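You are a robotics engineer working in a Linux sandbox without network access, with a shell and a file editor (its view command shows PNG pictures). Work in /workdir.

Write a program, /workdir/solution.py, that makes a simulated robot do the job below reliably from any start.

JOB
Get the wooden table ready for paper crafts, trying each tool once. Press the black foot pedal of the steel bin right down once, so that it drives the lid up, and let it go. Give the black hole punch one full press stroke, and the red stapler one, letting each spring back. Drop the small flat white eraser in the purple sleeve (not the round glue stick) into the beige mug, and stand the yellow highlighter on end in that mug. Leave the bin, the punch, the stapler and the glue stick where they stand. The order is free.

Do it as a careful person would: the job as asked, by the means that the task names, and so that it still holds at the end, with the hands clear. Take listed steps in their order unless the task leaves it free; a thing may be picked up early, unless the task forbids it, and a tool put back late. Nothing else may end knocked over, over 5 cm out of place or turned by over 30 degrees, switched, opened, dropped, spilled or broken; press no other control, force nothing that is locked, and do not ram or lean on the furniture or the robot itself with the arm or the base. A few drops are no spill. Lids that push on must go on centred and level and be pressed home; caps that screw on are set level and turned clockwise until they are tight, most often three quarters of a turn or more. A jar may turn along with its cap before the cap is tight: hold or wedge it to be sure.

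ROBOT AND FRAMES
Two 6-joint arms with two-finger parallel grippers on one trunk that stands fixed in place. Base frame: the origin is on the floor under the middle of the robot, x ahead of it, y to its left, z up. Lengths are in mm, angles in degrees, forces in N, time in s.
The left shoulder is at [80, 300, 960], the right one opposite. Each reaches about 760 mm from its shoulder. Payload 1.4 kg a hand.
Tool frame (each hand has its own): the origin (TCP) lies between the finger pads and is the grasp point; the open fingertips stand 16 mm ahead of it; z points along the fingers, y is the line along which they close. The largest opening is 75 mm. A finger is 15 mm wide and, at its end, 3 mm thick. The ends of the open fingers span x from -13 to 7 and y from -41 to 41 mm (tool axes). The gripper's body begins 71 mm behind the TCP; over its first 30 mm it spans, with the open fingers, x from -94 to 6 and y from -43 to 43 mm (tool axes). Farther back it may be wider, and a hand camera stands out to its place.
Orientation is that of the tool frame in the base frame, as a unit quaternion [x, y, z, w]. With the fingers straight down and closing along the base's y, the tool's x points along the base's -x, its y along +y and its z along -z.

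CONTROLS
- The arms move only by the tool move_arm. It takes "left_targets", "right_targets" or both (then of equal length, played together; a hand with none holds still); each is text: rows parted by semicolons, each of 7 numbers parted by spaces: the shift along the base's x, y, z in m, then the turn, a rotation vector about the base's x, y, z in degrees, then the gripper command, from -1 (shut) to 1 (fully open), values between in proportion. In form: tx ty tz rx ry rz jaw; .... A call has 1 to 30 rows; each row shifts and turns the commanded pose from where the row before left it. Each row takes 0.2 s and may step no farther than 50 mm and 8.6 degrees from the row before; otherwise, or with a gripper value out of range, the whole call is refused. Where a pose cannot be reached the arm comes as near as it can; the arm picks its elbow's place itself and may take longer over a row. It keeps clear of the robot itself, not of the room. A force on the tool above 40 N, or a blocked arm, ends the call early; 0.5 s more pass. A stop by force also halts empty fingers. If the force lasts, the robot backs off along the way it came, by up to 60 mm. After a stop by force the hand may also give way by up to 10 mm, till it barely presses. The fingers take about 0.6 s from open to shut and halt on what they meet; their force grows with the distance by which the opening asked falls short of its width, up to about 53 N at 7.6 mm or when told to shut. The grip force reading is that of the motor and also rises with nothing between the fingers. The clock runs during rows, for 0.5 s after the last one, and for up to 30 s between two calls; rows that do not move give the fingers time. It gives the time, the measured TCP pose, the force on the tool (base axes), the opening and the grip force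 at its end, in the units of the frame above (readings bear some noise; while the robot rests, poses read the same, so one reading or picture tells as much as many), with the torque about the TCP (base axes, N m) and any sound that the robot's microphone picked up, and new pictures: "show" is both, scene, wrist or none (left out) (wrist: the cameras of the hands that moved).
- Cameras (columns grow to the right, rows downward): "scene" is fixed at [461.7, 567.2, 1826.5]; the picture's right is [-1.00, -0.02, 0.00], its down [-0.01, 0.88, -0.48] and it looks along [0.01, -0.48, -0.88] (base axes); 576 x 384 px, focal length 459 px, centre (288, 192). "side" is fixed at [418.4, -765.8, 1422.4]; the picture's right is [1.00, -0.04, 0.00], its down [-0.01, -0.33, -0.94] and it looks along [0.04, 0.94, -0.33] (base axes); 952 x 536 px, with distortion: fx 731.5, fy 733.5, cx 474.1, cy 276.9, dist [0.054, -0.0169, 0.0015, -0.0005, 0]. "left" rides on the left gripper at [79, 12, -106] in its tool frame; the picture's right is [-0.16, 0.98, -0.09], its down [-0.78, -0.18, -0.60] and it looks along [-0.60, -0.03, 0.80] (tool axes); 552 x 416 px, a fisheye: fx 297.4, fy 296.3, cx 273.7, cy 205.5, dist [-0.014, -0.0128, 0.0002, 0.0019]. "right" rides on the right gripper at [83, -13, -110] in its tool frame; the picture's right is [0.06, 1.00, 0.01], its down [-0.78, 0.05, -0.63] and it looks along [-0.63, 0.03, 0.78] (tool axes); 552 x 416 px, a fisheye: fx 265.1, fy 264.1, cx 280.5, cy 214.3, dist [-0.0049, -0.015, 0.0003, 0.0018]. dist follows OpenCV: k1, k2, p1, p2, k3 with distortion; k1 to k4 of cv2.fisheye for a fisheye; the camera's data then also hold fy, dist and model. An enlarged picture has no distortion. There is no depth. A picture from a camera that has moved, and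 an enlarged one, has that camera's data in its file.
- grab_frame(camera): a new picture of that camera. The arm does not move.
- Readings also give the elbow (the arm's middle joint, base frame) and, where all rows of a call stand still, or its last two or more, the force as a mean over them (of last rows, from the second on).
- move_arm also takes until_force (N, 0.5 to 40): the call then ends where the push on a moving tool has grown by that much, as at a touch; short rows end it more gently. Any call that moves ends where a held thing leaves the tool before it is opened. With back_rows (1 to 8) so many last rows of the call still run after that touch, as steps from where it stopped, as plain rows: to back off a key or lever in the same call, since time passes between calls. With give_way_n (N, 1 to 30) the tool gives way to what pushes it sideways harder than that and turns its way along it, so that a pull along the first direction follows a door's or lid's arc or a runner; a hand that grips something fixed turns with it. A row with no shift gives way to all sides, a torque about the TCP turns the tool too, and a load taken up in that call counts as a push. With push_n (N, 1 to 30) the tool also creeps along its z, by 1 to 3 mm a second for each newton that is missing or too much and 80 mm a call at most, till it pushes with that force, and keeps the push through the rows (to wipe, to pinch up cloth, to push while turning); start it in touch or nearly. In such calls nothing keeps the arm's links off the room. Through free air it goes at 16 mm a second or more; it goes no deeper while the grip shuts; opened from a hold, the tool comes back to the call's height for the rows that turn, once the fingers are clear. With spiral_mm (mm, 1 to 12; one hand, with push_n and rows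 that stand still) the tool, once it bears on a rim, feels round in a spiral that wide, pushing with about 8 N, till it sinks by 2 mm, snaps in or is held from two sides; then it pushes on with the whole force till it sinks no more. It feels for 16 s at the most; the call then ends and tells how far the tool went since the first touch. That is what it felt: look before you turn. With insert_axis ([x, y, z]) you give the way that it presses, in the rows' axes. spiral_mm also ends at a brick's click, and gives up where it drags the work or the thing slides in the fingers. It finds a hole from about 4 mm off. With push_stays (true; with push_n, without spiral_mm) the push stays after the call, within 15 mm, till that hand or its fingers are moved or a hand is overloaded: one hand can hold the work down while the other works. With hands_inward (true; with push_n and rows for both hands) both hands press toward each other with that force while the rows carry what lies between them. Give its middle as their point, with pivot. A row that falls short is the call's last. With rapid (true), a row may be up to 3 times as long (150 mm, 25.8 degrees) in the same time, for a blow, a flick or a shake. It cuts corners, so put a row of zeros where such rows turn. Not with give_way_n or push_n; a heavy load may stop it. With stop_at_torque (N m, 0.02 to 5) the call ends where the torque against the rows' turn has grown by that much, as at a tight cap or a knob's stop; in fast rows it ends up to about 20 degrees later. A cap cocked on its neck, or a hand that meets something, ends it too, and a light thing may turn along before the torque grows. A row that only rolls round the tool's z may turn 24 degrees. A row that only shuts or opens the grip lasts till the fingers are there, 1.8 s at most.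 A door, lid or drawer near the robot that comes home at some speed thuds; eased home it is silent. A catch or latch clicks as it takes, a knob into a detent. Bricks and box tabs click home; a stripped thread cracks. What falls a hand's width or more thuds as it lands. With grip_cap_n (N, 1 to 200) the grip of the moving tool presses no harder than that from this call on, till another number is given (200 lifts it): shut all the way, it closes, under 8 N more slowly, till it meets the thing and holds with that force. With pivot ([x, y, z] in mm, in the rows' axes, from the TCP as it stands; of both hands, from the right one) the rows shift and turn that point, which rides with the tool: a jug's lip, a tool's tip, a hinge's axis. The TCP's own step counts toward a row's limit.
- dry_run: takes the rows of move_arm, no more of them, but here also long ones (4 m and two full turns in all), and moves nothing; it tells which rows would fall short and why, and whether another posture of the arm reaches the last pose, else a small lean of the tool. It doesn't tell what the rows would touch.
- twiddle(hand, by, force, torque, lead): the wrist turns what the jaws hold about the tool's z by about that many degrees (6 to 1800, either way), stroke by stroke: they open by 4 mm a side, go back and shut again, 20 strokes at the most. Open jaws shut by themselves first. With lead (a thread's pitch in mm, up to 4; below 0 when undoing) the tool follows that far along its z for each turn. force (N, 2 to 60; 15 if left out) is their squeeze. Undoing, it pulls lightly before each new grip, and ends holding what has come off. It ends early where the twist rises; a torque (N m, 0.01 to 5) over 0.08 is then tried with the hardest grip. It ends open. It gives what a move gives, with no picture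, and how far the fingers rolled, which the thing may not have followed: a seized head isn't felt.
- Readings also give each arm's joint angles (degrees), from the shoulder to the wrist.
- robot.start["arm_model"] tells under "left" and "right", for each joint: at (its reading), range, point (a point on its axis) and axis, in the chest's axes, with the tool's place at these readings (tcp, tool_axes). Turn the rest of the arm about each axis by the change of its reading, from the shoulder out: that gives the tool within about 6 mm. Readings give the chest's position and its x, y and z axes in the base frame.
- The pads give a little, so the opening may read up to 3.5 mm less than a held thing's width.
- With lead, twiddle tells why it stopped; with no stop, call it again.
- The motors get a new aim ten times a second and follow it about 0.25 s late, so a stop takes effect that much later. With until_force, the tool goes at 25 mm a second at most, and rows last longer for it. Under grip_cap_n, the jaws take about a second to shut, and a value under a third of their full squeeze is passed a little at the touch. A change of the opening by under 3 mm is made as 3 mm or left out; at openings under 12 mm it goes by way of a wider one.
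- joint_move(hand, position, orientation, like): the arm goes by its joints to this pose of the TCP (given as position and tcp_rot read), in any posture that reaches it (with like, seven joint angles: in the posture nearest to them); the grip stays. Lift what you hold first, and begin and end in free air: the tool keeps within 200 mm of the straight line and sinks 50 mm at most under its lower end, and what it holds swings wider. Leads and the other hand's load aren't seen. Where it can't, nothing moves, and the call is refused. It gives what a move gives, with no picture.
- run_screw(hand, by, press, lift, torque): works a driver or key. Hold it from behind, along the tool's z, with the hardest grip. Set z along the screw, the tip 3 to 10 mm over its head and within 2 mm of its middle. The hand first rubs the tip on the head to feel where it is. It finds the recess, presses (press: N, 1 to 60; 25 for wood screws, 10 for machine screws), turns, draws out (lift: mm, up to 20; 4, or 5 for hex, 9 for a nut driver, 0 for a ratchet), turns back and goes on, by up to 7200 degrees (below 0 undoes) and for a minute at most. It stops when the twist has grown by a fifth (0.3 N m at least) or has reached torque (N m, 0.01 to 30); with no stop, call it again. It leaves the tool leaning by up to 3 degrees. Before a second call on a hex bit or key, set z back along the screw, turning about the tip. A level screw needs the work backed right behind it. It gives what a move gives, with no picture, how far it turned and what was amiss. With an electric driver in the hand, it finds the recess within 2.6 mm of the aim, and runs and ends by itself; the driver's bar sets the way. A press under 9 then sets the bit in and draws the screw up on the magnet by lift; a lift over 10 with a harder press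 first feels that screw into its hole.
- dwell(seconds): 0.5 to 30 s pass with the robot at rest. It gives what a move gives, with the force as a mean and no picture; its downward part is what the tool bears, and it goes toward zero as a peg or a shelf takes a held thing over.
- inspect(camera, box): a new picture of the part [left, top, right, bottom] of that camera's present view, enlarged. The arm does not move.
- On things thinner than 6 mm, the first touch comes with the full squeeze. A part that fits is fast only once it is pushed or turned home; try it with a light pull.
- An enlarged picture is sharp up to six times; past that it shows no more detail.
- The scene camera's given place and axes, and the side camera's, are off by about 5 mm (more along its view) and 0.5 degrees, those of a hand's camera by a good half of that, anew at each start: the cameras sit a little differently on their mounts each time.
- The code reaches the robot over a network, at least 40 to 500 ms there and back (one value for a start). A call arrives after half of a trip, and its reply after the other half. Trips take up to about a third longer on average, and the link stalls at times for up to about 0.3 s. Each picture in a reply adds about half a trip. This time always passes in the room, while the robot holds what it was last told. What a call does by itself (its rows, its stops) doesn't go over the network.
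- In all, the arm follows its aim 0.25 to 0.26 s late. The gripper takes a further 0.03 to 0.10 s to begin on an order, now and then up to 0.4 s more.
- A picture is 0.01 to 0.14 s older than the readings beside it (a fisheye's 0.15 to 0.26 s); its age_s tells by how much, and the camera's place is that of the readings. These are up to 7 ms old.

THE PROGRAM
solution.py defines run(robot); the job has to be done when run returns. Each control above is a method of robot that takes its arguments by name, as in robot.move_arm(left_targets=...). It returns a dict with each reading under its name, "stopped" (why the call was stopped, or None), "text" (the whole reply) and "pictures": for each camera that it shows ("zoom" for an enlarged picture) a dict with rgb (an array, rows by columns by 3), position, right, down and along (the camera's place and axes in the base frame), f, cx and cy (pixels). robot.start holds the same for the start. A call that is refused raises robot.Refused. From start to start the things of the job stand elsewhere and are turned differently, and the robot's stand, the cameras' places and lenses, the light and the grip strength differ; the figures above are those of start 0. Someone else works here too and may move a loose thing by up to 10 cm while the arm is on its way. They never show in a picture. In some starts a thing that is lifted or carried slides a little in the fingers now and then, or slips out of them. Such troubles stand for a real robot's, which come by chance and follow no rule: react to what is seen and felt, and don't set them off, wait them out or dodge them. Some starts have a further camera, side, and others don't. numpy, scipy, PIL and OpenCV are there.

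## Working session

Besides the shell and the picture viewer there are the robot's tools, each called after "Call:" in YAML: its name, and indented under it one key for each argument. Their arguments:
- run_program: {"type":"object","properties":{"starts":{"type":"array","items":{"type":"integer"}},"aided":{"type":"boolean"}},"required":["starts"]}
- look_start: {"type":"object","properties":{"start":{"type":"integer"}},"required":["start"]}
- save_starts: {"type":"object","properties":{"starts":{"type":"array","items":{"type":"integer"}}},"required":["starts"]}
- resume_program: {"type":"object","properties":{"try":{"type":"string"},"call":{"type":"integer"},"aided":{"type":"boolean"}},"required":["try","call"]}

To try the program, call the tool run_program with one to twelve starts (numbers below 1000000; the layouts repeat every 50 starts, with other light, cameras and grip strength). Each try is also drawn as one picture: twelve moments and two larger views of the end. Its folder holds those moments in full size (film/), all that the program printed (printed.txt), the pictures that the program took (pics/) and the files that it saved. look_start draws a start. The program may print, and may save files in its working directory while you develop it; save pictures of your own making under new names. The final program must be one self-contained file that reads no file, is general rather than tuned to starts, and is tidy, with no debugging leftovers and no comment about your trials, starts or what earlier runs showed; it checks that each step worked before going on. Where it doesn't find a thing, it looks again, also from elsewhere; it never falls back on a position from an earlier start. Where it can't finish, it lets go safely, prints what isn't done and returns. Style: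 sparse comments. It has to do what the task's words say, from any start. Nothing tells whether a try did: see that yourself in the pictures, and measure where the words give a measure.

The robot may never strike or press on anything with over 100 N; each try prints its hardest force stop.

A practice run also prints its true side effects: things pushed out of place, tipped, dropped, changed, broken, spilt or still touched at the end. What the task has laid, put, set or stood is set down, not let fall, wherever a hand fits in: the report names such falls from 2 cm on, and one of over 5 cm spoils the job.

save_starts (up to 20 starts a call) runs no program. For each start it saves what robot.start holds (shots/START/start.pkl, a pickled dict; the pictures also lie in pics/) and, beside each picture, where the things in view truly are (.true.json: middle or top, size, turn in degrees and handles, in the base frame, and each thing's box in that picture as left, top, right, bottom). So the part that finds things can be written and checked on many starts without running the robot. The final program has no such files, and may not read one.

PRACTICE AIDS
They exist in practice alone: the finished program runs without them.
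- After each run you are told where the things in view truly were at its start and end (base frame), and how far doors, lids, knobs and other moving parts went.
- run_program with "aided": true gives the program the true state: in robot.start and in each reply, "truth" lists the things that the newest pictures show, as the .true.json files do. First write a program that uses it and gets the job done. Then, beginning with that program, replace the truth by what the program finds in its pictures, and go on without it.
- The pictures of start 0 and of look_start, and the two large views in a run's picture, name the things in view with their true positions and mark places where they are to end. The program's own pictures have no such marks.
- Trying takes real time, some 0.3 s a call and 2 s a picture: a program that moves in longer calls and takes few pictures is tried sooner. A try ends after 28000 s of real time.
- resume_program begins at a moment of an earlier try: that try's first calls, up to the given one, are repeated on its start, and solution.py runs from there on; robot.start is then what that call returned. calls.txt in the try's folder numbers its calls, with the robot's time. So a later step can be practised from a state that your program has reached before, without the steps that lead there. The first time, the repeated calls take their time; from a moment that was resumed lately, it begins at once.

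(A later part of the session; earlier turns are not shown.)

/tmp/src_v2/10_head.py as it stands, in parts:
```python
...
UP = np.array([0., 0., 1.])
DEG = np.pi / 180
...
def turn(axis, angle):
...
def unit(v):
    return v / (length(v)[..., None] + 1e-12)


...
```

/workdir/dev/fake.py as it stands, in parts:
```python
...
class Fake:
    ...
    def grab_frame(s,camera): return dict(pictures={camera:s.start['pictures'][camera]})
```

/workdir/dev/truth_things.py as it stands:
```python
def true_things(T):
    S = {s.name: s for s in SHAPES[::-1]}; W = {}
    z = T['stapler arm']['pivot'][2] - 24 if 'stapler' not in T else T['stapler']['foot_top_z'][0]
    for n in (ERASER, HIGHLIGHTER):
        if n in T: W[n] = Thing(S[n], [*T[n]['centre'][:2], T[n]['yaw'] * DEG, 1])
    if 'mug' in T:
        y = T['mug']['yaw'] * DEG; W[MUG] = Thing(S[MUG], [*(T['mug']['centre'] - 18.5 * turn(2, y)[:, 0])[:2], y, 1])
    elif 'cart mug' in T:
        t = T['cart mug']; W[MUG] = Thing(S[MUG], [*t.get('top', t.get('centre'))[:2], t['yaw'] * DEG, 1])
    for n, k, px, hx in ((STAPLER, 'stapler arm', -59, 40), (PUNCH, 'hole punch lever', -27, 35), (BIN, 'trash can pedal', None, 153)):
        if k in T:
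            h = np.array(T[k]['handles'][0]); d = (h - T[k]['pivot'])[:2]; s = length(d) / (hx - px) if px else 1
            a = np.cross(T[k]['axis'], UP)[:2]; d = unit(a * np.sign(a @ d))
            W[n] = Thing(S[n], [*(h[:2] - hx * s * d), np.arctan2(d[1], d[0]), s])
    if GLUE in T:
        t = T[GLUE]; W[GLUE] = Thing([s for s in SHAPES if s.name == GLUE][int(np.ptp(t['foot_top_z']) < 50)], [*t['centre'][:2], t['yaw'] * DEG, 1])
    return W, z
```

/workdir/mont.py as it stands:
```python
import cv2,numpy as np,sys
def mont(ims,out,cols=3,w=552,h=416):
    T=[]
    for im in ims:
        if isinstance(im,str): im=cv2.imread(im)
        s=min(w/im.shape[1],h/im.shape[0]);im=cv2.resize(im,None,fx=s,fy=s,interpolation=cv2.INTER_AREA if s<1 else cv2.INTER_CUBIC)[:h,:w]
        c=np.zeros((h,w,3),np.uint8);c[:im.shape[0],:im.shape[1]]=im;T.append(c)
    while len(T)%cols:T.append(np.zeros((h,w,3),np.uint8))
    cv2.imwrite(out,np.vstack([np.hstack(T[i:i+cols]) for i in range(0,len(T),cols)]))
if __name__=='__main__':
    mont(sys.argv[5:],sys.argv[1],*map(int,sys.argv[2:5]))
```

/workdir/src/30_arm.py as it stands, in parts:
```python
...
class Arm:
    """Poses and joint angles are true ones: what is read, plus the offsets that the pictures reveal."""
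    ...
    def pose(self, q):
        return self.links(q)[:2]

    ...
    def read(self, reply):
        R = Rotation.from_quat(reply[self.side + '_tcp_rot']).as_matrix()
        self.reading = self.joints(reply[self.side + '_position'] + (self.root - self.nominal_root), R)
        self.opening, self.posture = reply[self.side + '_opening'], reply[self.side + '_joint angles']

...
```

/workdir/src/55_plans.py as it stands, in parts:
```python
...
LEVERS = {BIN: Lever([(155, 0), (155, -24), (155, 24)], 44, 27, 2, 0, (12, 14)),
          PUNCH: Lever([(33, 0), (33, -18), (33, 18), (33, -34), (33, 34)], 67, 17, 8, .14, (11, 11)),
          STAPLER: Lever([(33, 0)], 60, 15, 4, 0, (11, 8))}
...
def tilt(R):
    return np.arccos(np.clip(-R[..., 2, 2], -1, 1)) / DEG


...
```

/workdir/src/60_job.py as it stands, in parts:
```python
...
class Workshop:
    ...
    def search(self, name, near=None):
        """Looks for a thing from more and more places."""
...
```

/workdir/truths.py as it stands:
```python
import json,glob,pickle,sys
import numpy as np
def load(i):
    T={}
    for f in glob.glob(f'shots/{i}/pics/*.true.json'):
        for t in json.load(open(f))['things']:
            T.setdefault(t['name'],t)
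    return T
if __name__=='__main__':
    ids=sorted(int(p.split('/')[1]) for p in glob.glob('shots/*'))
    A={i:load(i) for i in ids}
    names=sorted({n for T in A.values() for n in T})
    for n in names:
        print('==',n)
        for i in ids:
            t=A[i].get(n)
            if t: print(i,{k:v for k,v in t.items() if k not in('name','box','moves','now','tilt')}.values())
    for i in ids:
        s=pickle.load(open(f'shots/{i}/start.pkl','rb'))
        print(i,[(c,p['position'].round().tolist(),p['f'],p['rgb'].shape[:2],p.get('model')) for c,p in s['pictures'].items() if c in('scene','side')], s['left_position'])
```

```bash
cd /workdir && grep -n "" runs/043_start430/notes.txt | sed -n 1,95p | cut -c1-200
```

```text
1:[18|6] find stapler [622.5 -63.2   0.9   1.1] err(12,4,3,0)
2:[18|6] find highlighter [532.  310.3   5.8   1. ] err(3,2,-2,-0)
3:[18|6] find eraser [551.4  50.    2.    1. ] err(6,0,-4,0)
4:[18|6] find mug [721.1 185.1   1.    1. ] err(6,2,-3,1)
5:[18|6] find hole punch [765.1  27.5   4.2   1. ] err(1,3,-2,-0)
6:[18|6] find bin [ 818.5 -297.3    3.9    1. ] err(5,2,-2,-1)
7:[18|6] find glue stick [852.1 205.2   0.4   1. ] 
8:[18|6] find napkin holder [1023.3  111.2    1.6    1. ] 
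9:[23|8] in place bin True {'sta': 1, 'hig': 1, 'era': 1, 'mug': 1, 'hol': 1, 'bin': 2, 'glu': 1, 'nap': 1} err(3,1,-3,-1)
10:[23|8] plan bin right cost 72 tilt 50 bank 11 None True [-10.7  54.3  41.8  33.9   1.3  13.9]
11:[24|8]    at [-0.6 -4.  16.7] rot 1 lag 1 aimz -3 open 0.0 [-10.2, 2.4, -2.2] -0.0 -0.0 F=[] 
12:[25|8]    at [-1.   1.6 14.6] rot 0 lag 0 aimz -9 open 0.0 [-3.4, 2.4, 1.0] -0.0 -0.0 F=[] 
13:[26|8]    at [0.4 0.6 5.8] rot 0 lag 0 aimz -0 open 0.0 [3.9, -0.8, 1.3] -0.0 -0.0 F=[] 
14:[28|9]    at [-3.4  5.7  3.7] rot 1 lag 1 aimz -7 open 0.0 [14.5, -2.1, 3.9] 0.0 -0.0 F=[] 
15:[29|9]    at [ 0.3 -1.9  2.4] rot 0 lag 6 aimz -31 open 0.0 [12.6, -2.9, 5.6] 0.0 -0.0 F=[3.5] 
16:[30|9]    at [ 2.7 -3.1  0.2] rot 1 lag 10 aimz -53 open 0.0 [-11.6, 1.6, 2.7] 0.0 -0.0 F=[6.] 
17:[31|9]    at [ 0.8 -1.5 -0.6] rot 0 lag 14 aimz -76 open 0.0 [3.0, -0.8, 9.4] 0.0 -0.0 F=[8.5] 
18:[32|9]    at [ 1.6 -2.4 -2.2] rot 0 lag 19 aimz -94 open 0.0 [7.2, -0.3, 12.6] 0.0 -0.0 F=[11.] 
19:[33|9]    at [ 0.9 -3.5 -3.8] rot 0 lag 23 aimz -113 open 0.0 [6.5, -1.3, 14.1] 0.0 0.2 F=[13.5] 
20:[34|9]    at [ 4.9 -6.1 -8.5] rot 1 lag 26 aimz -127 open 0.0 [-1.5, -0.3, 14.9] 0.8 8.7 F=[16.] 
21:[35|9] ODD heard: click
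22:[35|9]    at [ 10.8 -10.8 -30. ] rot 4 lag 28 aimz -126 open 0.0 [-0.9, 1.5, 14.4] 5.7 8.7 F=[18.5] 
23:[36|9]    at [ 12.5 -11.1 -38.5] rot 4 lag 32 aimz -153 open 0.0 [-7.5, 2.4, 21.5] 6.5 8.7 F=[21.] 
24:[37|9]    at [ 21.1   1.9 -47. ] rot 4 lag 36 aimz -161 open 0.0 [-6.8, -0.4, 21.4] 6.5 8.7 F=[22.5 26.1] 
25:[37|9] depths bin SLID [-3.  -2.6 -3.9 -4.2 -4.5 -1.4 19.8 25.4]
26:[38|9] ODD stops so far: 1, the hardest at 40 N stopped in row 13 (right hand): the force on the tool passed its limit at 40 N (the readings are from after the stop); the commanded pose is now the 
27:[39|9] ODD heard: thud stops so far: 1, the hardest at 40 N
28:[40|9] ODD stops so far: 1, the hardest at 40 N
29:[40|9] TROUBLE the right arm stopped in row 13 (right hand): the force on the tool passed its limit at 40 N (the readings are from after the stop); the commanded pose is now the measured one
30:[41|9] ODD stops so far: 1, the hardest at 40 N
31:[42|9] ODD stops so far: 1, the hardest at 40 N
32:[43|9] ODD stops so far: 1, the hardest at 40 N
33:[45|11] in place hole punch True {'sta': 2, 'hig': 1, 'era': 1, 'mug': 0, 'hol': 2, 'bin': 1, 'glu': 1, 'nap': 2} err(-0,1,-1,-0)
34:[45|11] plan hole punch left cost 110 tilt 60 bank -57 None True [ -19.8   65.3   34.9   19.9   -3.2 -103.2]
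35:[46|11] ODD stops so far: 1, the hardest at 40 N
36:[46|11]    at [-4.7 -2.8 23.7] rot 1 lag 1 aimz -10 open 0.0 [-1.5, 1.4, -0.7] -0.0  F=[] 
37:[47|11] ODD stops so far: 1, the hardest at 40 N
38:[47|11]    at [ 0.7  0.3 12.7] rot 1 lag 1 aimz -14 open 0.0 [-1.4, 1.0, 1.8] -0.0  F=[] 
39:[49|12] ODD stops so far: 1, the hardest at 40 N
40:[49|12]    at [0.3 5.9 3.8] rot 3 lag 3 aimz -21 open 0.0 [12.4, -4.7, 2.9] 0.0  F=[] 
41:[50|12] ODD stops so far: 1, the hardest at 40 N
42:[50|12]    at [-0.3 -0.7  0.3] rot 0 lag 8 aimz -44 open 0.0 [2.6, 0.0, 2.1] 1.8  F=[3.5] 
43:[51|12] ODD stops so far: 1, the hardest at 40 N
44:[51|12]    at [ 1.4 -3.5 -2.2] rot 1 lag 12 aimz -78 open 0.0 [-2.6, 1.1, 4.9] 2.7  F=[6.] 
45:[52|12] ODD stops so far: 1, the hardest at 40 N
46:[52|12]    at [ 3.8 -3.9 -7.8] rot 2 lag 17 aimz -106 open 0.0 [-3.1, 0.9, 6.9] 6.3  F=[8.5] 
47:[53|12] ODD stops so far: 1, the hardest at 40 N
48:[53|12]    at [  6.4  -4.3 -17.4] rot 3 lag 22 aimz -132 open 0.0 [4.3, -0.1, 12.4] 12.9  F=[11.] 
49:[54|12] ODD heard: thud stops so far: 1, the hardest at 40 N
50:[54|12]    at [  7.8  -4.6 -23. ] rot 2 lag 28 aimz -164 open 0.0 [-0.1, 1.5, 14.1] 16.0  F=[13.5] 
51:[55|12] ODD stops so far: 1, the hardest at 40 N
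52:[55|12]    at [  7.8  -5.7 -27.4] rot 2 lag 33 aimz -192 open 0.0 [1.6, 0.1, 16.2] 16.0  F=[16.] 
53:[56|12] ODD stops so far: 1, the hardest at 40 N
54:[56|12]    at [  8.2  -5.5 -28.3] rot 2 lag 35 aimz -203 open 0.0 [1.4, -0.2, 17.2] 16.0  F=[16.8 22. ] 
55:[56|12] depths hole punch  [-1.9 -2.3  0.9  8.  10.5 12.  11.7]
56:[57|12] ODD stops so far: 1, the hardest at 40 N
57:[57|12]    at [  7.9  -5.6 -28.4] rot 2 lag 35 aimz -203 open 0.0 [-0.8, 0.3, 16.6] 16.0  F=[] 
58:[58|12] ODD stops so far: 1, the hardest at 40 N
59:[58|12]    at [  0.3 -30.5  40. ] rot 1 lag 1 aimz 8 open 0.0 [-1.6, 0.3, -0.1] -0.0  F=[] 
60:[59|12] ODD stops so far: 1, the hardest at 40 N
61:[60|12] ODD stops so far: 1, the hardest at 40 N
62:[61|12] ODD stops so far: 1, the hardest at 40 N
63:[63|14] in place stapler True {'sta': 2, 'hig': 1, 'era': 2, 'mug': 0, 'hol': 2, 'bin': 1, 'glu': 1, 'nap': 2} err(2,1,-2,-1)
64:[63|14] plan stapler right cost 69 tilt 45 bank -30 None True [ 28.4  50.8  42.6  41.7  -2.7 -42.3]
65:[64|14] ODD stops so far: 1, the hardest at 40 N
66:[64|14]    at [-1.2  0.8 21.9] rot 1 lag 1 aimz -8 open 0.0 [5.5, 2.2, 3.6] -0.0  F=[] 
67:[65|14] ODD stops so far: 1, the hardest at 40 N
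68:[65|14]    at [ 1.3 -1.1  3.3] rot 0 lag 0 aimz -3 open 0.0 [4.6, 2.9, 2.9] -0.0  F=[] 
69:[66|14] ODD stops so far: 1, the hardest at 40 N
70:[66|14]    at [ 1.4 -0.9  2.9] rot 0 lag 0 aimz -3 open 0.0 [6.2, 3.0, 2.7] -0.0  F=[] 
71:[67|14] ODD stops so far: 1, the hardest at 40 N
72:[67|14]    at [ 1.4 -0.5  2.8] rot 1 lag 1 aimz -3 open 0.0 [7.5, 4.0, 3.1] -0.0  F=[] 
73:[68|14] ODD stops so far: 1, the hardest at 40 N
74:[68|14]    at [ 1.3 -0.5  2.8] rot 1 lag 1 aimz -3 open 0.0 [6.2, 4.6, 2.9] -0.0  F=[] 
75:[70|15] ODD stops so far: 1, the hardest at 40 N
76:[70|15]    at [ 1.6 -0.4  2.6] rot 2 lag 2 aimz -8 open 0.0 [6.9, 4.2, 3.5] -0.0  F=[] 
77:[71|15] ODD stops so far: 1, the hardest at 40 N
78:[71|15]    at [-2.2  1.4  1.6] rot 0 lag 5 aimz -29 open 0.0 [9.7, 5.7, 7.3] 0.1  F=[3.5] 
79:[72|15] ODD stops so far: 1, the hardest at 40 N
80:[72|15]    at [-2.2  1.6 -0.3] rot 1 lag 9 aimz -49 open 0.0 [2.5, 1.1, 7.3] 0.3  F=[6.] 
81:[73|15] ODD stops so far: 1, the hardest at 40 N
82:[73|15]    at [ 0.1  2.4 -5.1] rot 1 lag 13 aimz -66 open 0.0 [7.5, 4.6, 9.8] 2.5  F=[8.5] 
83:[74|15] ODD stops so far: 1, the hardest at 40 N
84:[74|15]    at [  1.2   6.9 -10.2] rot 2 lag 18 aimz -84 open 0.0 [4.8, 4.5, 12.4] 4.1  F=[11.] 
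85:[75|15] ODD stops so far: 1, the hardest at 40 N
86:[75|15]    at [  2.   10.1 -14.6] rot 2 lag 21 aimz -102 open 0.0 [-3.8, -1.5, 10.9] 5.4  F=[13.5] 
87:[76|15] ODD stops so far: 1, the hardest at 40 N
88:[76|15] depths stapler SLID [-2.  -1.9  1.4  4.7  7.3]
89:[77|15] ODD stops so far: 1, the hardest at 40 N
90:[77|15]    at [-18.4  12.2  46.7] rot 1 lag 1 aimz 8 open 0.0 [2.1, 1.2, -1.0] -0.0  F=[16.] 
91:[77|15] TROUBLE the stapler went down by only 7 mm
92:[78|15] ODD stops so far: 1, the hardest at 40 N
93:[79|15] ODD stops so far: 1, the hardest at 40 N
94:[81|17] in place stapler True {'sta': 2, 'hig': 0, 'era': 2, 'mug': 0, 'hol': 2, 'bin': 1, 'glu': 2, 'nap': 2} err(1,1,-2,0)
95:[81|17] plan stapler right cost 67 tilt 41 bank -41 None True [ 32.3  53.3  40.   48.1 -15.1 -68.6]
```

```bash
cd /workdir && for d in runs/0*; do h=$(sed -n '/def bear_down/,/def holding/p;/^LEVERS/,/^PRESS_FORCE/p' $d/solution.py | md5sum | cut -c1-6); echo "$(basename $d | cut -c1-3) $h $(test -f $d/notes.txt && echo dev)"; done | uniq -c | tail -30; grep -H "SLID" runs/0[2-4]*/notes.txt | cut -c1-170; grep -H "went down\|force on the tool" runs/0[2-4]*/printed.txt | cut -c1-150
```

```text
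      1 014 59b91c 
      1 015 59b91c 
     10 016 f7f770 dev
      1 017 f7f770 
     10 018 49a74d dev
     12 019 49a74d dev
      1 020 d41d8c 
     10 021 20d1a3 dev
     12 022 887c04 dev
      8 023 887c04 dev
     12 024 ed6811 dev
     12 025 ed6811 dev
     12 026 ed6811 dev
      6 027 ed6811 dev
     12 028 ed6811 dev
      2 029 ed6811 dev
     12 030 ed6811 dev
      4 031 ed6811 
      1 032 ed6811 dev
      1 033 ed6811 dev
     12 034 ed6811 
     12 035 ed6811 
      4 036 ed6811 dev
      1 037 d41d8c 
      1 038 d41d8c 
      8 039 ed6811 dev
      1 040 d41d8c 
      1 041 d41d8c 
     12 042 ed6811 
      2 043 ed6811 dev
runs/021_start63/notes.txt:[57|12] depths hole punch SLID [-4.2 -3.4  1.2  8.8 14.2]
runs/023_start129/notes.txt:[83|16] depths stapler SLID [-0.5 -0.2  2.4  3.9  6.4  8.4 11.1 14.8]
runs/023_start63/notes.txt:[60|16] depths hole punch SLID [-3.8]
runs/023_start63/notes.txt:[79|19] depths hole punch SLID [-1.1  1.6  4.8 10.5 15.3 17.1 19.1]
runs/043_start430/notes.txt:[37|9] depths bin SLID [-3.  -2.6 -3.9 -4.2 -4.5 -1.4 19.8 25.4]
runs/043_start430/notes.txt:[76|15] depths stapler SLID [-2.  -1.9  1.4  4.7  7.3]
runs/023_start63/printed.txt:the hole punch went down by only -4 mm
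runs/029_start230/printed.txt:the hole punch went down by only 8 mm
runs/042_start430/printed.txt:the stapler went down by only 8 mm
runs/043_start430/printed.txt:the right arm stopped in row 13 (right hand): the force on the tool passed its limit at 40 N (the readings are from afte
runs/043_start430/printed.txt:the stapler went down by only 7 mm
```

```bash
cd /workdir && cat > dev/drift.py <<'E'
exec(open('dev/lab.py').read())
import re
st=pickle.load(open('runs/043_start430/log.pkl','rb'))['start'];arm=Arm(types.SimpleNamespace(start=st),'left')
num=lambda s:np.array(s.split(),float)
rows={n:[] for n in LEVERS}
for f in sorted(glob.glob('runs/0*/notes.txt')):
    if int(f[5:8])<int(sys.argv[1]): continue
    L=open(f).read().split('\n');yaw={};cur=None
    for l in L:
        m=re.search(r'find (.*?) \[(.*?)\]',l)
        if m: yaw[m[1]]=num(m[2])[2]
        m=re.search(r'plan (bin|hole punch|stapler) (\w+) cost (\d+) tilt (\d+) bank (-?\d+).*\[(.*?)\]',l)
        if m: cur=m[1];R=turn(2,-yaw[cur])@arm.pose(num(m[6])*DEG)[1];at=[];bank=int(m[5])
        m=re.search(r'at \[(.*?)\] rot (\d+) lag (\d+) aimz \S+ open (\S+) \[.*?\] (\S+) .*F=\[(.*)\]',l)
        if m and cur and m[6]: at.append((num(m[1]),int(m[3]),float(m[4]),m[5],num(m[6])[-1]))
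        if 'depths' in l and cur:
            if at: rows[cur].append((f[5:-10],R,bank,at,'SLID' in l))
            cur=None
for n,rs in rows.items():
    print(n,len(rs));X=[];Y=[]
    for f,R,bank,at,sl in rs:
        z=R[:,2];h=unit(z*[1,1,0]);first=at[0][0];last=at[-1][0]-[LEVERS[n].drift,0,0]
        c=np.cross(UP,h)
        X.append((tilt(R),bank,first@h,last@h,last@c,last[0],last[1],at[-1][1],at[-1][4],h[0],h[1],at[-1][2]))
    X=np.array(X);print(' tilt bank first_along last_along across x y lag F hx hy open');print(X.mean(0));print(X.std(0))
    for i in np.argsort(-np.hypot(X[:,5],X[:,6]))[:8]: print(rs[i][0],X[i],rs[i][4])
    for lo,hi in((0,30),(30,45),(45,55),(55,65),(65,90)):
        k=(X[:,0]>=lo)&(X[:,0]<hi)
        if k.any():print(lo,hi,k.sum(),X[k,2:5].mean(0),X[k,2:5].std(0))
E
python3 dev/drift.py 24
```

```text
bin 80
 tilt bank first_along last_along across x y lag F hx hy open
[30.   1.1 -0.4 -4.6 -0.7  3.9  0.9 29.6 28.3 -0.8 -0.1  0. ]
[ 7.4 26.   0.9  1.6  2.4  2.3  3.   5.5  0.8  0.2  0.5  0. ]
043_start430 [ 50.   11.   -1.7 -10.1 -16.3  19.1   1.9  36.   26.1  -0.6   0.8   0. ] True
024_start161 [ 50.  -33.   -3.4 -12.1  -1.8  10.    7.1  36.   28.1  -0.9  -0.5   0. ] False
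025_start166 [ 45.9 -18.   -4.1  -9.9  -1.6   6.6   7.5  35.   29.   -0.8  -0.6   0. ] False
030_start261 [ 50.1 -33.    1.3  -9.8   0.4   8.9   4.1  36.   27.6  -0.9  -0.5   0. ] False
030_start266 [ 45.7 -18.   -0.6  -7.5  -0.8   5.3   5.4  36.   27.3  -0.8  -0.6   0. ] False
039_start402 [36.2 36.  -2.2 -5.6 -4.8  3.6  6.4 36.  28.2 -0.9 -0.3  0. ] False
036_start402 [36.2 36.  -0.6 -4.6 -4.8  2.7  6.1 35.  28.2 -0.9 -0.3  0. ] False
039_start387 [ 26.8 -20.   -0.4  -6.5   1.6   5.9   3.1  27.   28.5  -0.7  -0.7   0. ] False
0 30 52 [-0.4 -4.2 -0.4] [0.5 0.8 1.3]
30 45 23 [-0.1 -4.5 -0.6] [1.  0.9 2.2]
45 55 5 [-1.7 -9.9 -4. ] [1.9 1.5 6.2]
hole punch 81
 tilt bank first_along last_along across x y lag F hx hy open
[48.6  2.4 -1.6 -5.3 -0.1  3.5 -0.5 32.2 21.8 -0.7  0.1  0.4]
[10.3 30.5  2.3  2.2  2.3  2.1  4.6  3.9  3.2  0.3  0.7  2.3]
028_start213 [ 40.  -38.   -0.3  -8.3  10.1  11.1   6.9  31.   18.5  -0.1  -1.    0. ] False
024_start160 [ 45.    0.    0.9 -11.    0.8   1.6 -10.9  34.   26.4  -0.2   1.    0. ] False
024_start163 [40.  38.   0.1 -7.6  7.1  8.   6.6 31.  18.5 -0.1 -1.   0. ] False
036_start410 [ 45.    0.   -5.4  -9.9   1.4   0.9 -10.   27.   18.5  -0.2   1.    0. ] False
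026_start178 [45.   0.  -1.  -9.3 -2.7  6.9 -6.8 34.  29.  -0.5  0.9  0. ] False
028_start210 [45.   0.  -2.  -9.1 -1.   3.  -8.7 34.  25.5 -0.2  1.   0. ] False
025_start166 [45.   0.  -1.6 -8.7 -2.6  8.  -4.3 34.  29.  -0.7  0.7  0. ] False
039_start379 [50.  42.   0.5 -7.7 -3.1  0.8  8.2 35.  26.2 -0.5 -0.9  0. ] False
0 30 3 [ 1.5 -1.   2. ] [1.8 1.1 0.9]
30 45 22 [-2.2 -5.8  0.5] [2.4 1.4 3.2]
45 55 33 [-2.  -6.5 -0.1] [2.2 1.9 1.8]
55 65 16 [-0.9 -4.4 -1.1] [2.2 1.1 1.6]
65 90 7 [-1.1 -2.2 -0.9] [1.2 0.8 1.5]
stapler 81
 tilt bank first_along last_along across x y lag F hx hy open
[30.8 -8.2  0.4 -4.5  1.3  0.7  3.6 28.4 25.3  0.1 -0.7  2.5]
[ 8.3 10.9  0.9  2.2  2.2  3.3  2.7  6.2  2.8  0.7  0.2  4.9]
025_start176 [ 45.  -21.    0.9  -9.7  10.3   4.1  13.5  32.   21.    0.5  -0.9   0. ] False
028_start236 [ 41.  -36.    0.6  -7.6   7.4  -4.8   9.4  35.   24.7   0.9  -0.3   0. ] False
043_start430 [ 45.  -30.   -2.6  -6.4   8.1  -2.   10.1  21.   13.5   0.9  -0.5   0. ] True
028_start213 [ 25.  -12.   -0.2  -7.    7.2  -0.7  10.   23.   23.5   0.8  -0.6   0. ] False
026_start179 [35.   0.   0.5  1.3  9.3  8.4  4.3 35.  28.1  0.6 -0.8  0. ] False
024_start163 [ 25.  -12.   -1.3  -6.9   4.9  -2.1   8.2  23.   23.5   0.8  -0.6   0. ] False
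043_start430 [ 41.  -41.    1.7  -7.8  -1.5  -6.7   4.2  35.   29.    0.7  -0.7   0. ] False
026_start184 [ 29.9 -29.   -0.7  -6.6   3.7  -4.7   5.9  35.   29.    0.9  -0.4   0. ] False
0 30 38 [ 0.4 -4.6  1.4] [0.7 1.1 1.5]
30 45 37 [ 0.4 -4.7  1.1] [0.9 2.4 2.5]
45 55 6 [ 0.2 -3.1  1.8] [1.7 4.4 3.8]
```

```bash
cd /workdir && ls runs/042_start431/pics/*.png | xargs -n1 basename | tr '\n' ' ' | cut -c300- ; python3 - <<'E'
import cv2,glob,numpy as np,json
from mont import mont
ims=[]
for f in sorted(glob.glob('runs/042_start431/pics/*_scene.png'))[4:]:
    j=json.load(open(f[:-3]+'json'));d=np.array([600,150,930])-j['position'];u=j['cx']+j['f']*(d@j['right'])/(d@j['along']);v=j['cy']+j['f']*(d@j['down'])/(d@j['along'])
    im=cv2.imread(f);c=cv2.getRectSubPix(im,(150,120),(u,v));c=cv2.resize(c,None,fx=2.4,fy=2.4,interpolation=cv2.INTER_CUBIC);cv2.putText(c,f[-13:-10],(4,16),0,.6,(0,255,255),2);cv2.drawMarker(c,(180,144),(0,255,0));ims.append(c)
mont(ims,'view/m431.png',5,360,288)
E
```

```text
ng 106_left.png 118_left.png 119_zoom.png 120_zoom.png 124_left.png 127_left.png 128_scene.png 129_side.png 133_left.png 134_scene.png 138_left.png 158_left.png 159_scene.png 160_side.png 164_left.png 165_scene.png 170_left.png 178_left.png 179_scene.png 180_side.png 183_left.png 184_scene.png 187_left.png 188_scene.png 189_side.png 194_left.png 199_left.png 200_scene.png 204_left.png 212_left.png 213_scene.png 214_zoom.png 215_zoom.png 219_left.png 220_scene.png 225_left.png 
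```

View /workdir/view/m431.png

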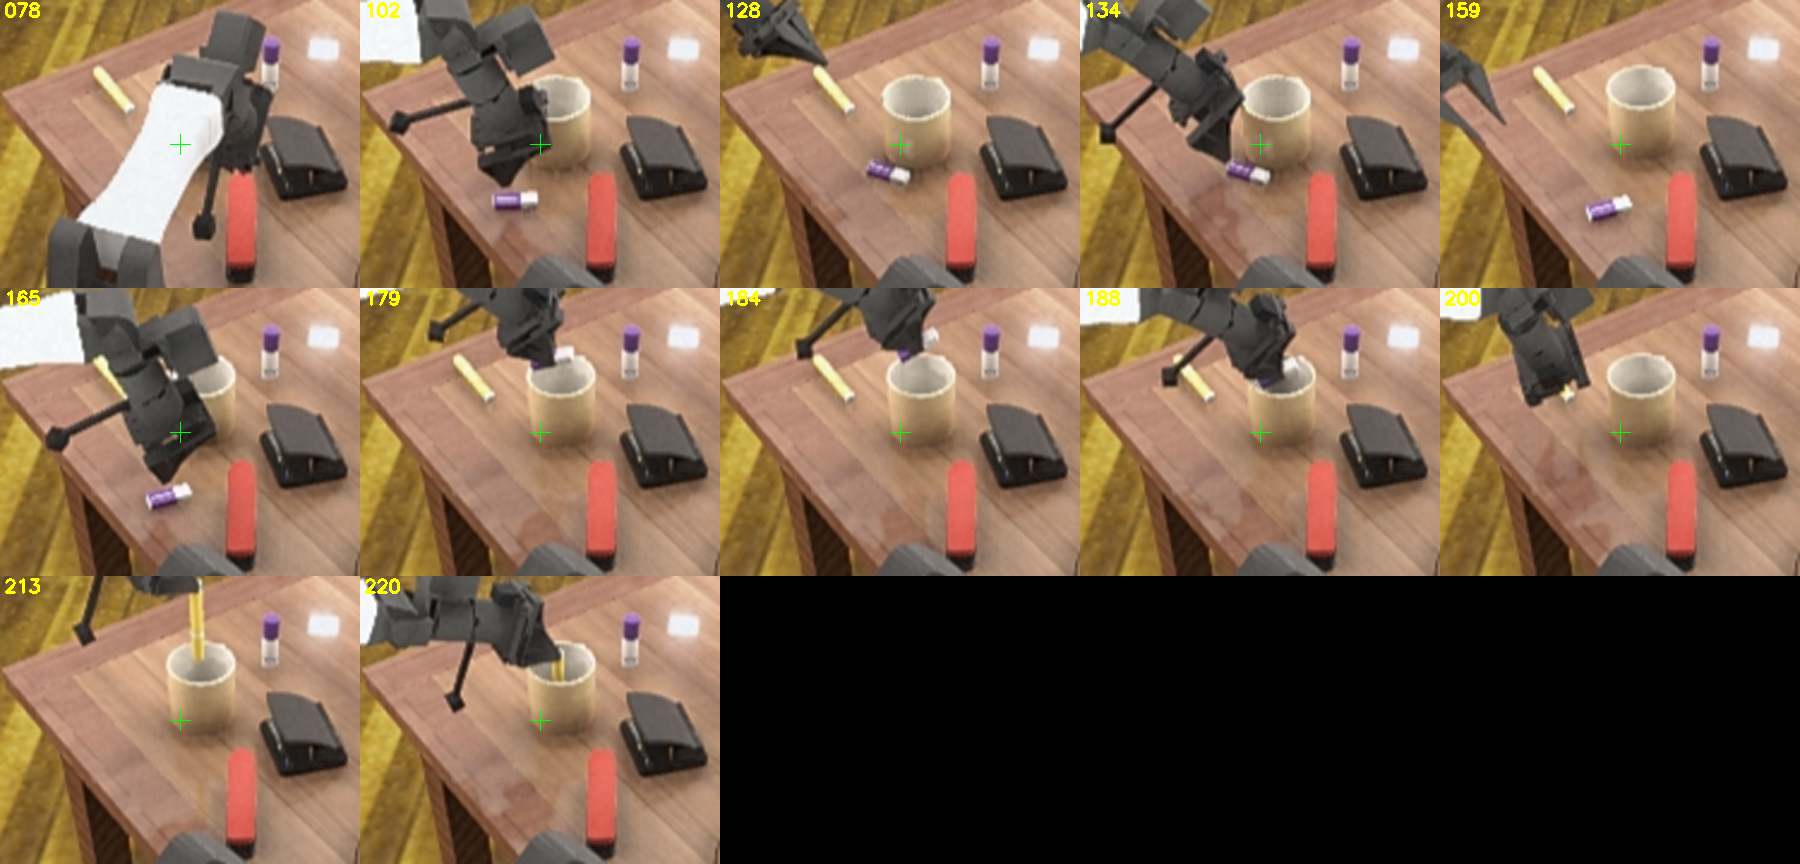

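```bash
cd /workdir && sed -n 136,166p runs/042_start431/calls.txt | tr '\n' ';'; cat dev/resume.py; python3 mont.py view/m431b.png 2 552 416 runs/042_start431/pics/{133_left,138_left}.png; cat mk.sh
```

```text
136 245.8 s grab_frame;137 246.3 s grab_frame;138 259.8 s move_arm;139 261.1 s dwell;140 261.3 s grab_frame;141 261.9 s grab_frame;142 263.8 s move_arm;143 265.1 s move_arm;144 266.0 s move_arm;145 266.9 s move_arm;146 267.1 s grab_frame;147 268.9 s move_arm;148 269.9 s move_arm;149 271.4 s move_arm;150 273.3 s move_arm;151 276.6 s move_arm;152 277.9 s dwell;153 278.1 s grab_frame;154 278.6 s grab_frame;155 279.2 s grab_frame;156 282.4 s move_arm;157 283.7 s dwell;158 283.9 s grab_frame;159 284.5 s grab_frame;160 286.8 s move_arm;161 288.0 s move_arm;162 288.1 s grab_frame;163 288.5 s grab_frame;164 288.8 s grab_frame;165 290.2 s move_arm;166 292.1 s move_arm;
def _run(robot):
    shop = Workshop(robot)
    for arm in shop.arms: arm.get_clear()
    shop.survey()
    attempt(robot, 1, shop.take, HIGHLIGHTER, 65)
    robot.grab_frame(camera='scene')
    print('\n'.join(l[:150] for l in LOG['notes'][7:]))
_outer = run
def run(robot):
    row = '; '.join(['0 0 0 0 0 0 1'] * 4)
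    start = dict(robot.move_arm(left_targets=row, right_targets=row))
    start['pictures'] = {c: robot.grab_frame(camera=c)['pictures'][c] for c in ('scene', 'side', 'left', 'right')}
    robot.start.clear(); robot.start.update(start)
    _outer(robot)
#!/bin/sh
cd /workdir
if [ "$1" = final ]; then cat src/*.py > solution.py; else cat src/*.py dev/truth_things.py dev/logger.py > solution.py; fi
python3 -c "import solution" && wc -l solution.py
```

View /workdir/view/m431b.png

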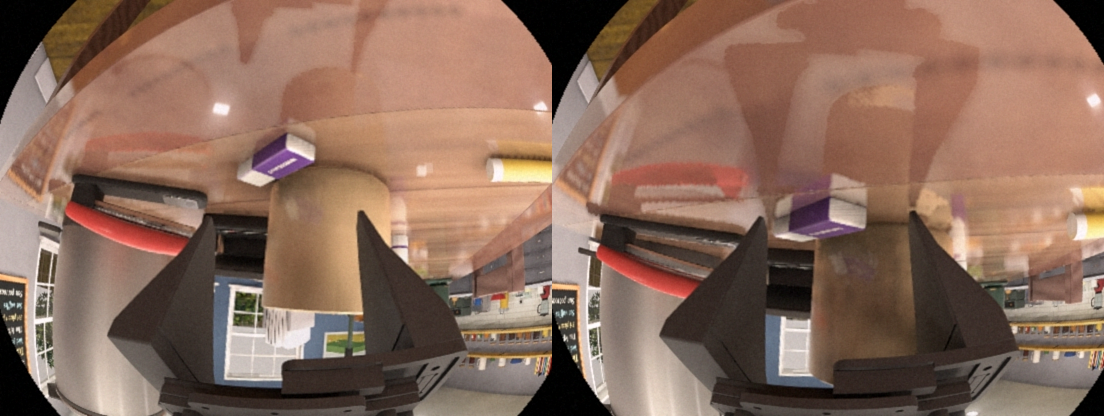

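```bash
cd /workdir && cat > solution.py <<'E'
def run(robot):
    print(robot.start['left_position'], robot.start['left_tcp_rot'], robot.start['left_opening'])
    for c in ('scene', 'side', 'left'):
        r = robot.grab_frame(camera=c)
    robot.inspect(camera='scene', box=[160, 110, 295, 200])
    robot.inspect(camera='side', box=[480, 300, 760, 458])
E
```

```text
(no output)
```

Call:
resume_program:
  try: "042_start431"
  call: 146
  aided: true

```text
start 431: the program ran to its end; ended at 269 s after 5 calls; force stops 0; side effects: the hand isn't clear of eraser; picture: runs/044_start431/film.png
truly, at the start (base frame, mm): trash can pedal middle [522.0, -346.0, 932.0], turned to -0.0 degrees (shut 0.0, open 6.0); hole punch lever middle [698.0, -4.0, 951.0], turned to -0.0 degrees (shut 0.0, open 16.0); stapler arm middle [545.0, -50.0, 937.0], turned to -0.0 degrees (shut 0.0, open 9.0); eraser middle [503.0, 84.0, 899.0], turned -37.0 degrees; cart mug top [622.0, 131.0, 898.0], turned 23.0 degrees; highlighter middle [608.0, 323.0, 902.0], turned 80.0 degrees; mug middle [639.0, 138.0, 943.0], turned 23.0 degrees; stapler middle [546.0, -48.0, 910.0], turned -134.0 degrees; trash can middle [668.0, -312.0, 1066.0], turned -77.0 degrees; glue stick middle [807.0, 165.0, 938.0], turned 126.0 degrees; hole punch middle [707.0, -9.0, 912.0], turned -117.0 degrees
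truly, at the end (base frame, mm): trash can pedal middle [522.0, -346.0, 932.0], turned to -0.0 degrees (shut 0.0, open 6.0); hole punch lever middle [698.0, -4.0, 951.0], turned to -0.0 degrees (shut 0.0, open 16.0); stapler arm middle [545.0, -50.0, 937.0], turned to -0.0 degrees (shut 0.0, open 9.0); eraser middle [507.0, 59.0, 899.0], turned -21.0 degrees; cart mug top [643.0, 144.0, 898.0], turned 26.0 degrees; highlighter middle [608.0, 323.0, 902.0], turned 80.0 degrees; stapler middle [546.0, -48.0, 910.0], turned -134.0 degrees; mug middle [660.0, 152.0, 943.0], turned 26.0 degrees; hole punch middle [707.0, -9.0, 912.0], turned -117.0 degrees; glue stick middle [807.0, 165.0, 938.0], turned 126.0 degrees; trash can middle [668.0, -312.0, 1066.0], turned -77.0 degrees; trash can lid middle [667.0, -312.0, 1256.0], turned to -0.0 degrees (shut 0.0, open 94.0)
truly, parts that move: trash can pedal turns from 0 (shut) to 6 (open) degrees: -0 at the start, -0 to 6.5 on the way, -0 at the end; hole punch lever turns from 0 (shut) to 16 (open) degrees: -0 at the start, -0 to 16 on the way, -0 at the end; stapler arm turns from 0 (shut) to 9 (open) degrees: -0 at the start, -0 to 9 on the way, -0 at the end; trash can lid turns from 0 (shut) to 94 (open) degrees: -0 at the start, -0 to 26.3 on the way, -0 at the end
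[503.8, 59.3, 913.8] [0.179, 0.965, 0.007, 0.19] 50.2
```

```bash
cd /workdir && sed -n 88,137p runs/042_start431/calls.txt | tr '\n' ';'
```

```text
88 149.5 s move_arm;89 149.7 s grab_frame;90 151.1 s move_arm;91 152.0 s move_arm;92 153.5 s move_arm;93 155.4 s move_arm;94 159.4 s move_arm;95 160.9 s move_arm;96 161.8 s joint_move;97 166.6 s move_arm;98 167.9 s dwell;99 168.1 s grab_frame;100 168.6 s inspect;101 169.0 s inspect;102 171.2 s move_arm;103 172.5 s dwell;104 172.7 s grab_frame;105 175.2 s move_arm;106 176.5 s dwell;107 176.7 s grab_frame;108 177.2 s grab_frame;109 177.8 s grab_frame;110 208.0 s move_arm;111 209.3 s dwell;112 209.5 s grab_frame;113 210.0 s grab_frame;114 211.8 s move_arm;115 213.3 s move_arm;116 214.2 s move_arm;117 214.4 s grab_frame;118 216.3 s move_arm;119 217.2 s move_arm;120 218.1 s move_arm;121 219.1 s move_arm;122 220.0 s move_arm;123 222.7 s move_arm;124 224.6 s move_arm;125 230.5 s move_arm;126 232.0 s move_arm;127 233.5 s move_arm;128 234.5 s move_arm;129 235.4 s move_arm;130 236.3 s move_arm;131 237.6 s move_arm;132 239.7 s move_arm;133 243.7 s move_arm;134 245.0 s dwell;135 245.2 s grab_frame;136 245.8 s grab_frame;137 246.3 s grab_frame;
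```

Call:
resume_program:
  try: "042_start431"
  call: 122
  aided: true

```text
start 431: the program ran to its end; ended at 222 s after 5 calls; force stops 0; side effects: the hand isn't clear of eraser; picture: runs/045_start431/film.png
truly, at the start (base frame, mm): trash can pedal middle [522.0, -346.0, 932.0], turned to -0.0 degrees (shut 0.0, open 6.0); hole punch lever middle [698.0, -4.0, 951.0], turned to -0.0 degrees (shut 0.0, open 16.0); stapler arm middle [545.0, -50.0, 937.0], turned to -0.0 degrees (shut 0.0, open 9.0); eraser middle [503.0, 84.0, 899.0], turned -37.0 degrees; cart mug top [622.0, 131.0, 898.0], turned 23.0 degrees; highlighter middle [608.0, 323.0, 902.0], turned 80.0 degrees; mug middle [639.0, 138.0, 943.0], turned 23.0 degrees; stapler middle [546.0, -48.0, 910.0], turned -134.0 degrees; trash can middle [668.0, -312.0, 1066.0], turned -77.0 degrees; glue stick middle [807.0, 165.0, 938.0], turned 126.0 degrees; hole punch middle [707.0, -9.0, 912.0], turned -117.0 degrees
truly, at the end (base frame, mm): trash can pedal middle [522.0, -346.0, 932.0], turned to -0.0 degrees (shut 0.0, open 6.0); hole punch lever middle [698.0, -4.0, 951.0], turned to -0.0 degrees (shut 0.0, open 16.0); stapler arm middle [545.0, -50.0, 937.0], turned to -0.0 degrees (shut 0.0, open 9.0); eraser middle [552.0, 116.0, 899.0], turned -66.0 degrees; cart mug top [622.0, 131.0, 898.0], turned 23.0 degrees; highlighter middle [608.0, 323.0, 902.0], turned 80.0 degrees; mug middle [639.0, 138.0, 943.0], turned 23.0 degrees; stapler middle [546.0, -48.0, 910.0], turned -134.0 degrees; hole punch middle [707.0, -9.0, 912.0], turned -117.0 degrees; glue stick middle [807.0, 165.0, 938.0], turned 126.0 degrees; trash can middle [668.0, -312.0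, 1066.0], turned -77.0 degrees; trash can lid middle [667.0, -312.0, 1256.0], turned to -0.0 degrees (shut 0.0, open 94.0)
truly, parts that move: trash can pedal turns from 0 (shut) to 6 (open) degrees: -0 at the start, -0 to 6.5 on the way, -0 at the end; hole punch lever turns from 0 (shut) to 16 (open) degrees: -0 at the start, -0 to 16 on the way, -0 at the end; stapler arm turns from 0 (shut) to 9 (open) degrees: -0 at the start, -0 to 9 on the way, -0 at the end; trash can lid turns from 0 (shut) to 94 (open) degrees: -0 at the start, -0 to 26.3 on the way, -0 at the end
[540.7, 135.4, 910.6] [0.191, 0.91, -0.106, 0.352] 53.5
```

Call:
resume_program:
  try: "042_start431"
  call: 123
  aided: true

```text
start 431: the program ran to its end; ended at 224 s after 5 calls; force stops 0; side effects: eraser is still touched; picture: runs/046_start431/film.png
truly, at the start (base frame, mm): trash can pedal middle [522.0, -346.0, 932.0], turned to -0.0 degrees (shut 0.0, open 6.0); hole punch lever middle [698.0, -4.0, 951.0], turned to -0.0 degrees (shut 0.0, open 16.0); stapler arm middle [545.0, -50.0, 937.0], turned to -0.0 degrees (shut 0.0, open 9.0); eraser middle [503.0, 84.0, 899.0], turned -37.0 degrees; cart mug top [622.0, 131.0, 898.0], turned 23.0 degrees; highlighter middle [608.0, 323.0, 902.0], turned 80.0 degrees; mug middle [639.0, 138.0, 943.0], turned 23.0 degrees; stapler middle [546.0, -48.0, 910.0], turned -134.0 degrees; trash can middle [668.0, -312.0, 1066.0], turned -77.0 degrees; glue stick middle [807.0, 165.0, 938.0], turned 126.0 degrees; hole punch middle [707.0, -9.0, 912.0], turned -117.0 degrees
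truly, at the end (base frame, mm): trash can pedal middle [522.0, -346.0, 932.0], turned to -0.0 degrees (shut 0.0, open 6.0); hole punch lever middle [698.0, -4.0, 951.0], turned to -0.0 degrees (shut 0.0, open 16.0); stapler arm middle [545.0, -50.0, 937.0], turned to -0.0 degrees (shut 0.0, open 9.0); eraser middle [571.0, 120.0, 900.0], turned -27.0 degrees; cart mug top [643.0, 144.0, 898.0], turned 26.0 degrees; highlighter middle [608.0, 323.0, 902.0], turned 80.0 degrees; mug middle [660.0, 152.0, 943.0], turned 26.0 degrees; stapler middle [546.0, -48.0, 910.0], turned -134.0 degrees; hole punch middle [707.0, -9.0, 912.0], turned -117.0 degrees; glue stick middle [807.0, 165.0, 938.0], turned 126.0 degrees; trash can middle [668.0, -312.0, 1066.0], turned -77.0 degrees; trash can lid middle [667.0, -312.0, 1256.0], turned to -0.0 degrees (shut 0.0, open 94.0)
truly, parts that move: trash can pedal turns from 0 (shut) to 6 (open) degrees: -0 at the start, -0 to -0 on the way, -0 at the end; hole punch lever turns from 0 (shut) to 16 (open) degrees: -0 at the start, -0 to -0 on the way, -0 at the end; stapler arm turns from 0 (shut) to 9 (open) degrees: -0 at the start, -0 to -0 on the way, -0 at the end; trash can lid turns from 0 (shut) to 94 (open) degrees: -0 at the start, -0 to -0 on the way, -0 at the end
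[539.4, 133.5, 909.7] [0.192, 0.91, -0.108, 0.351] 21.2
```

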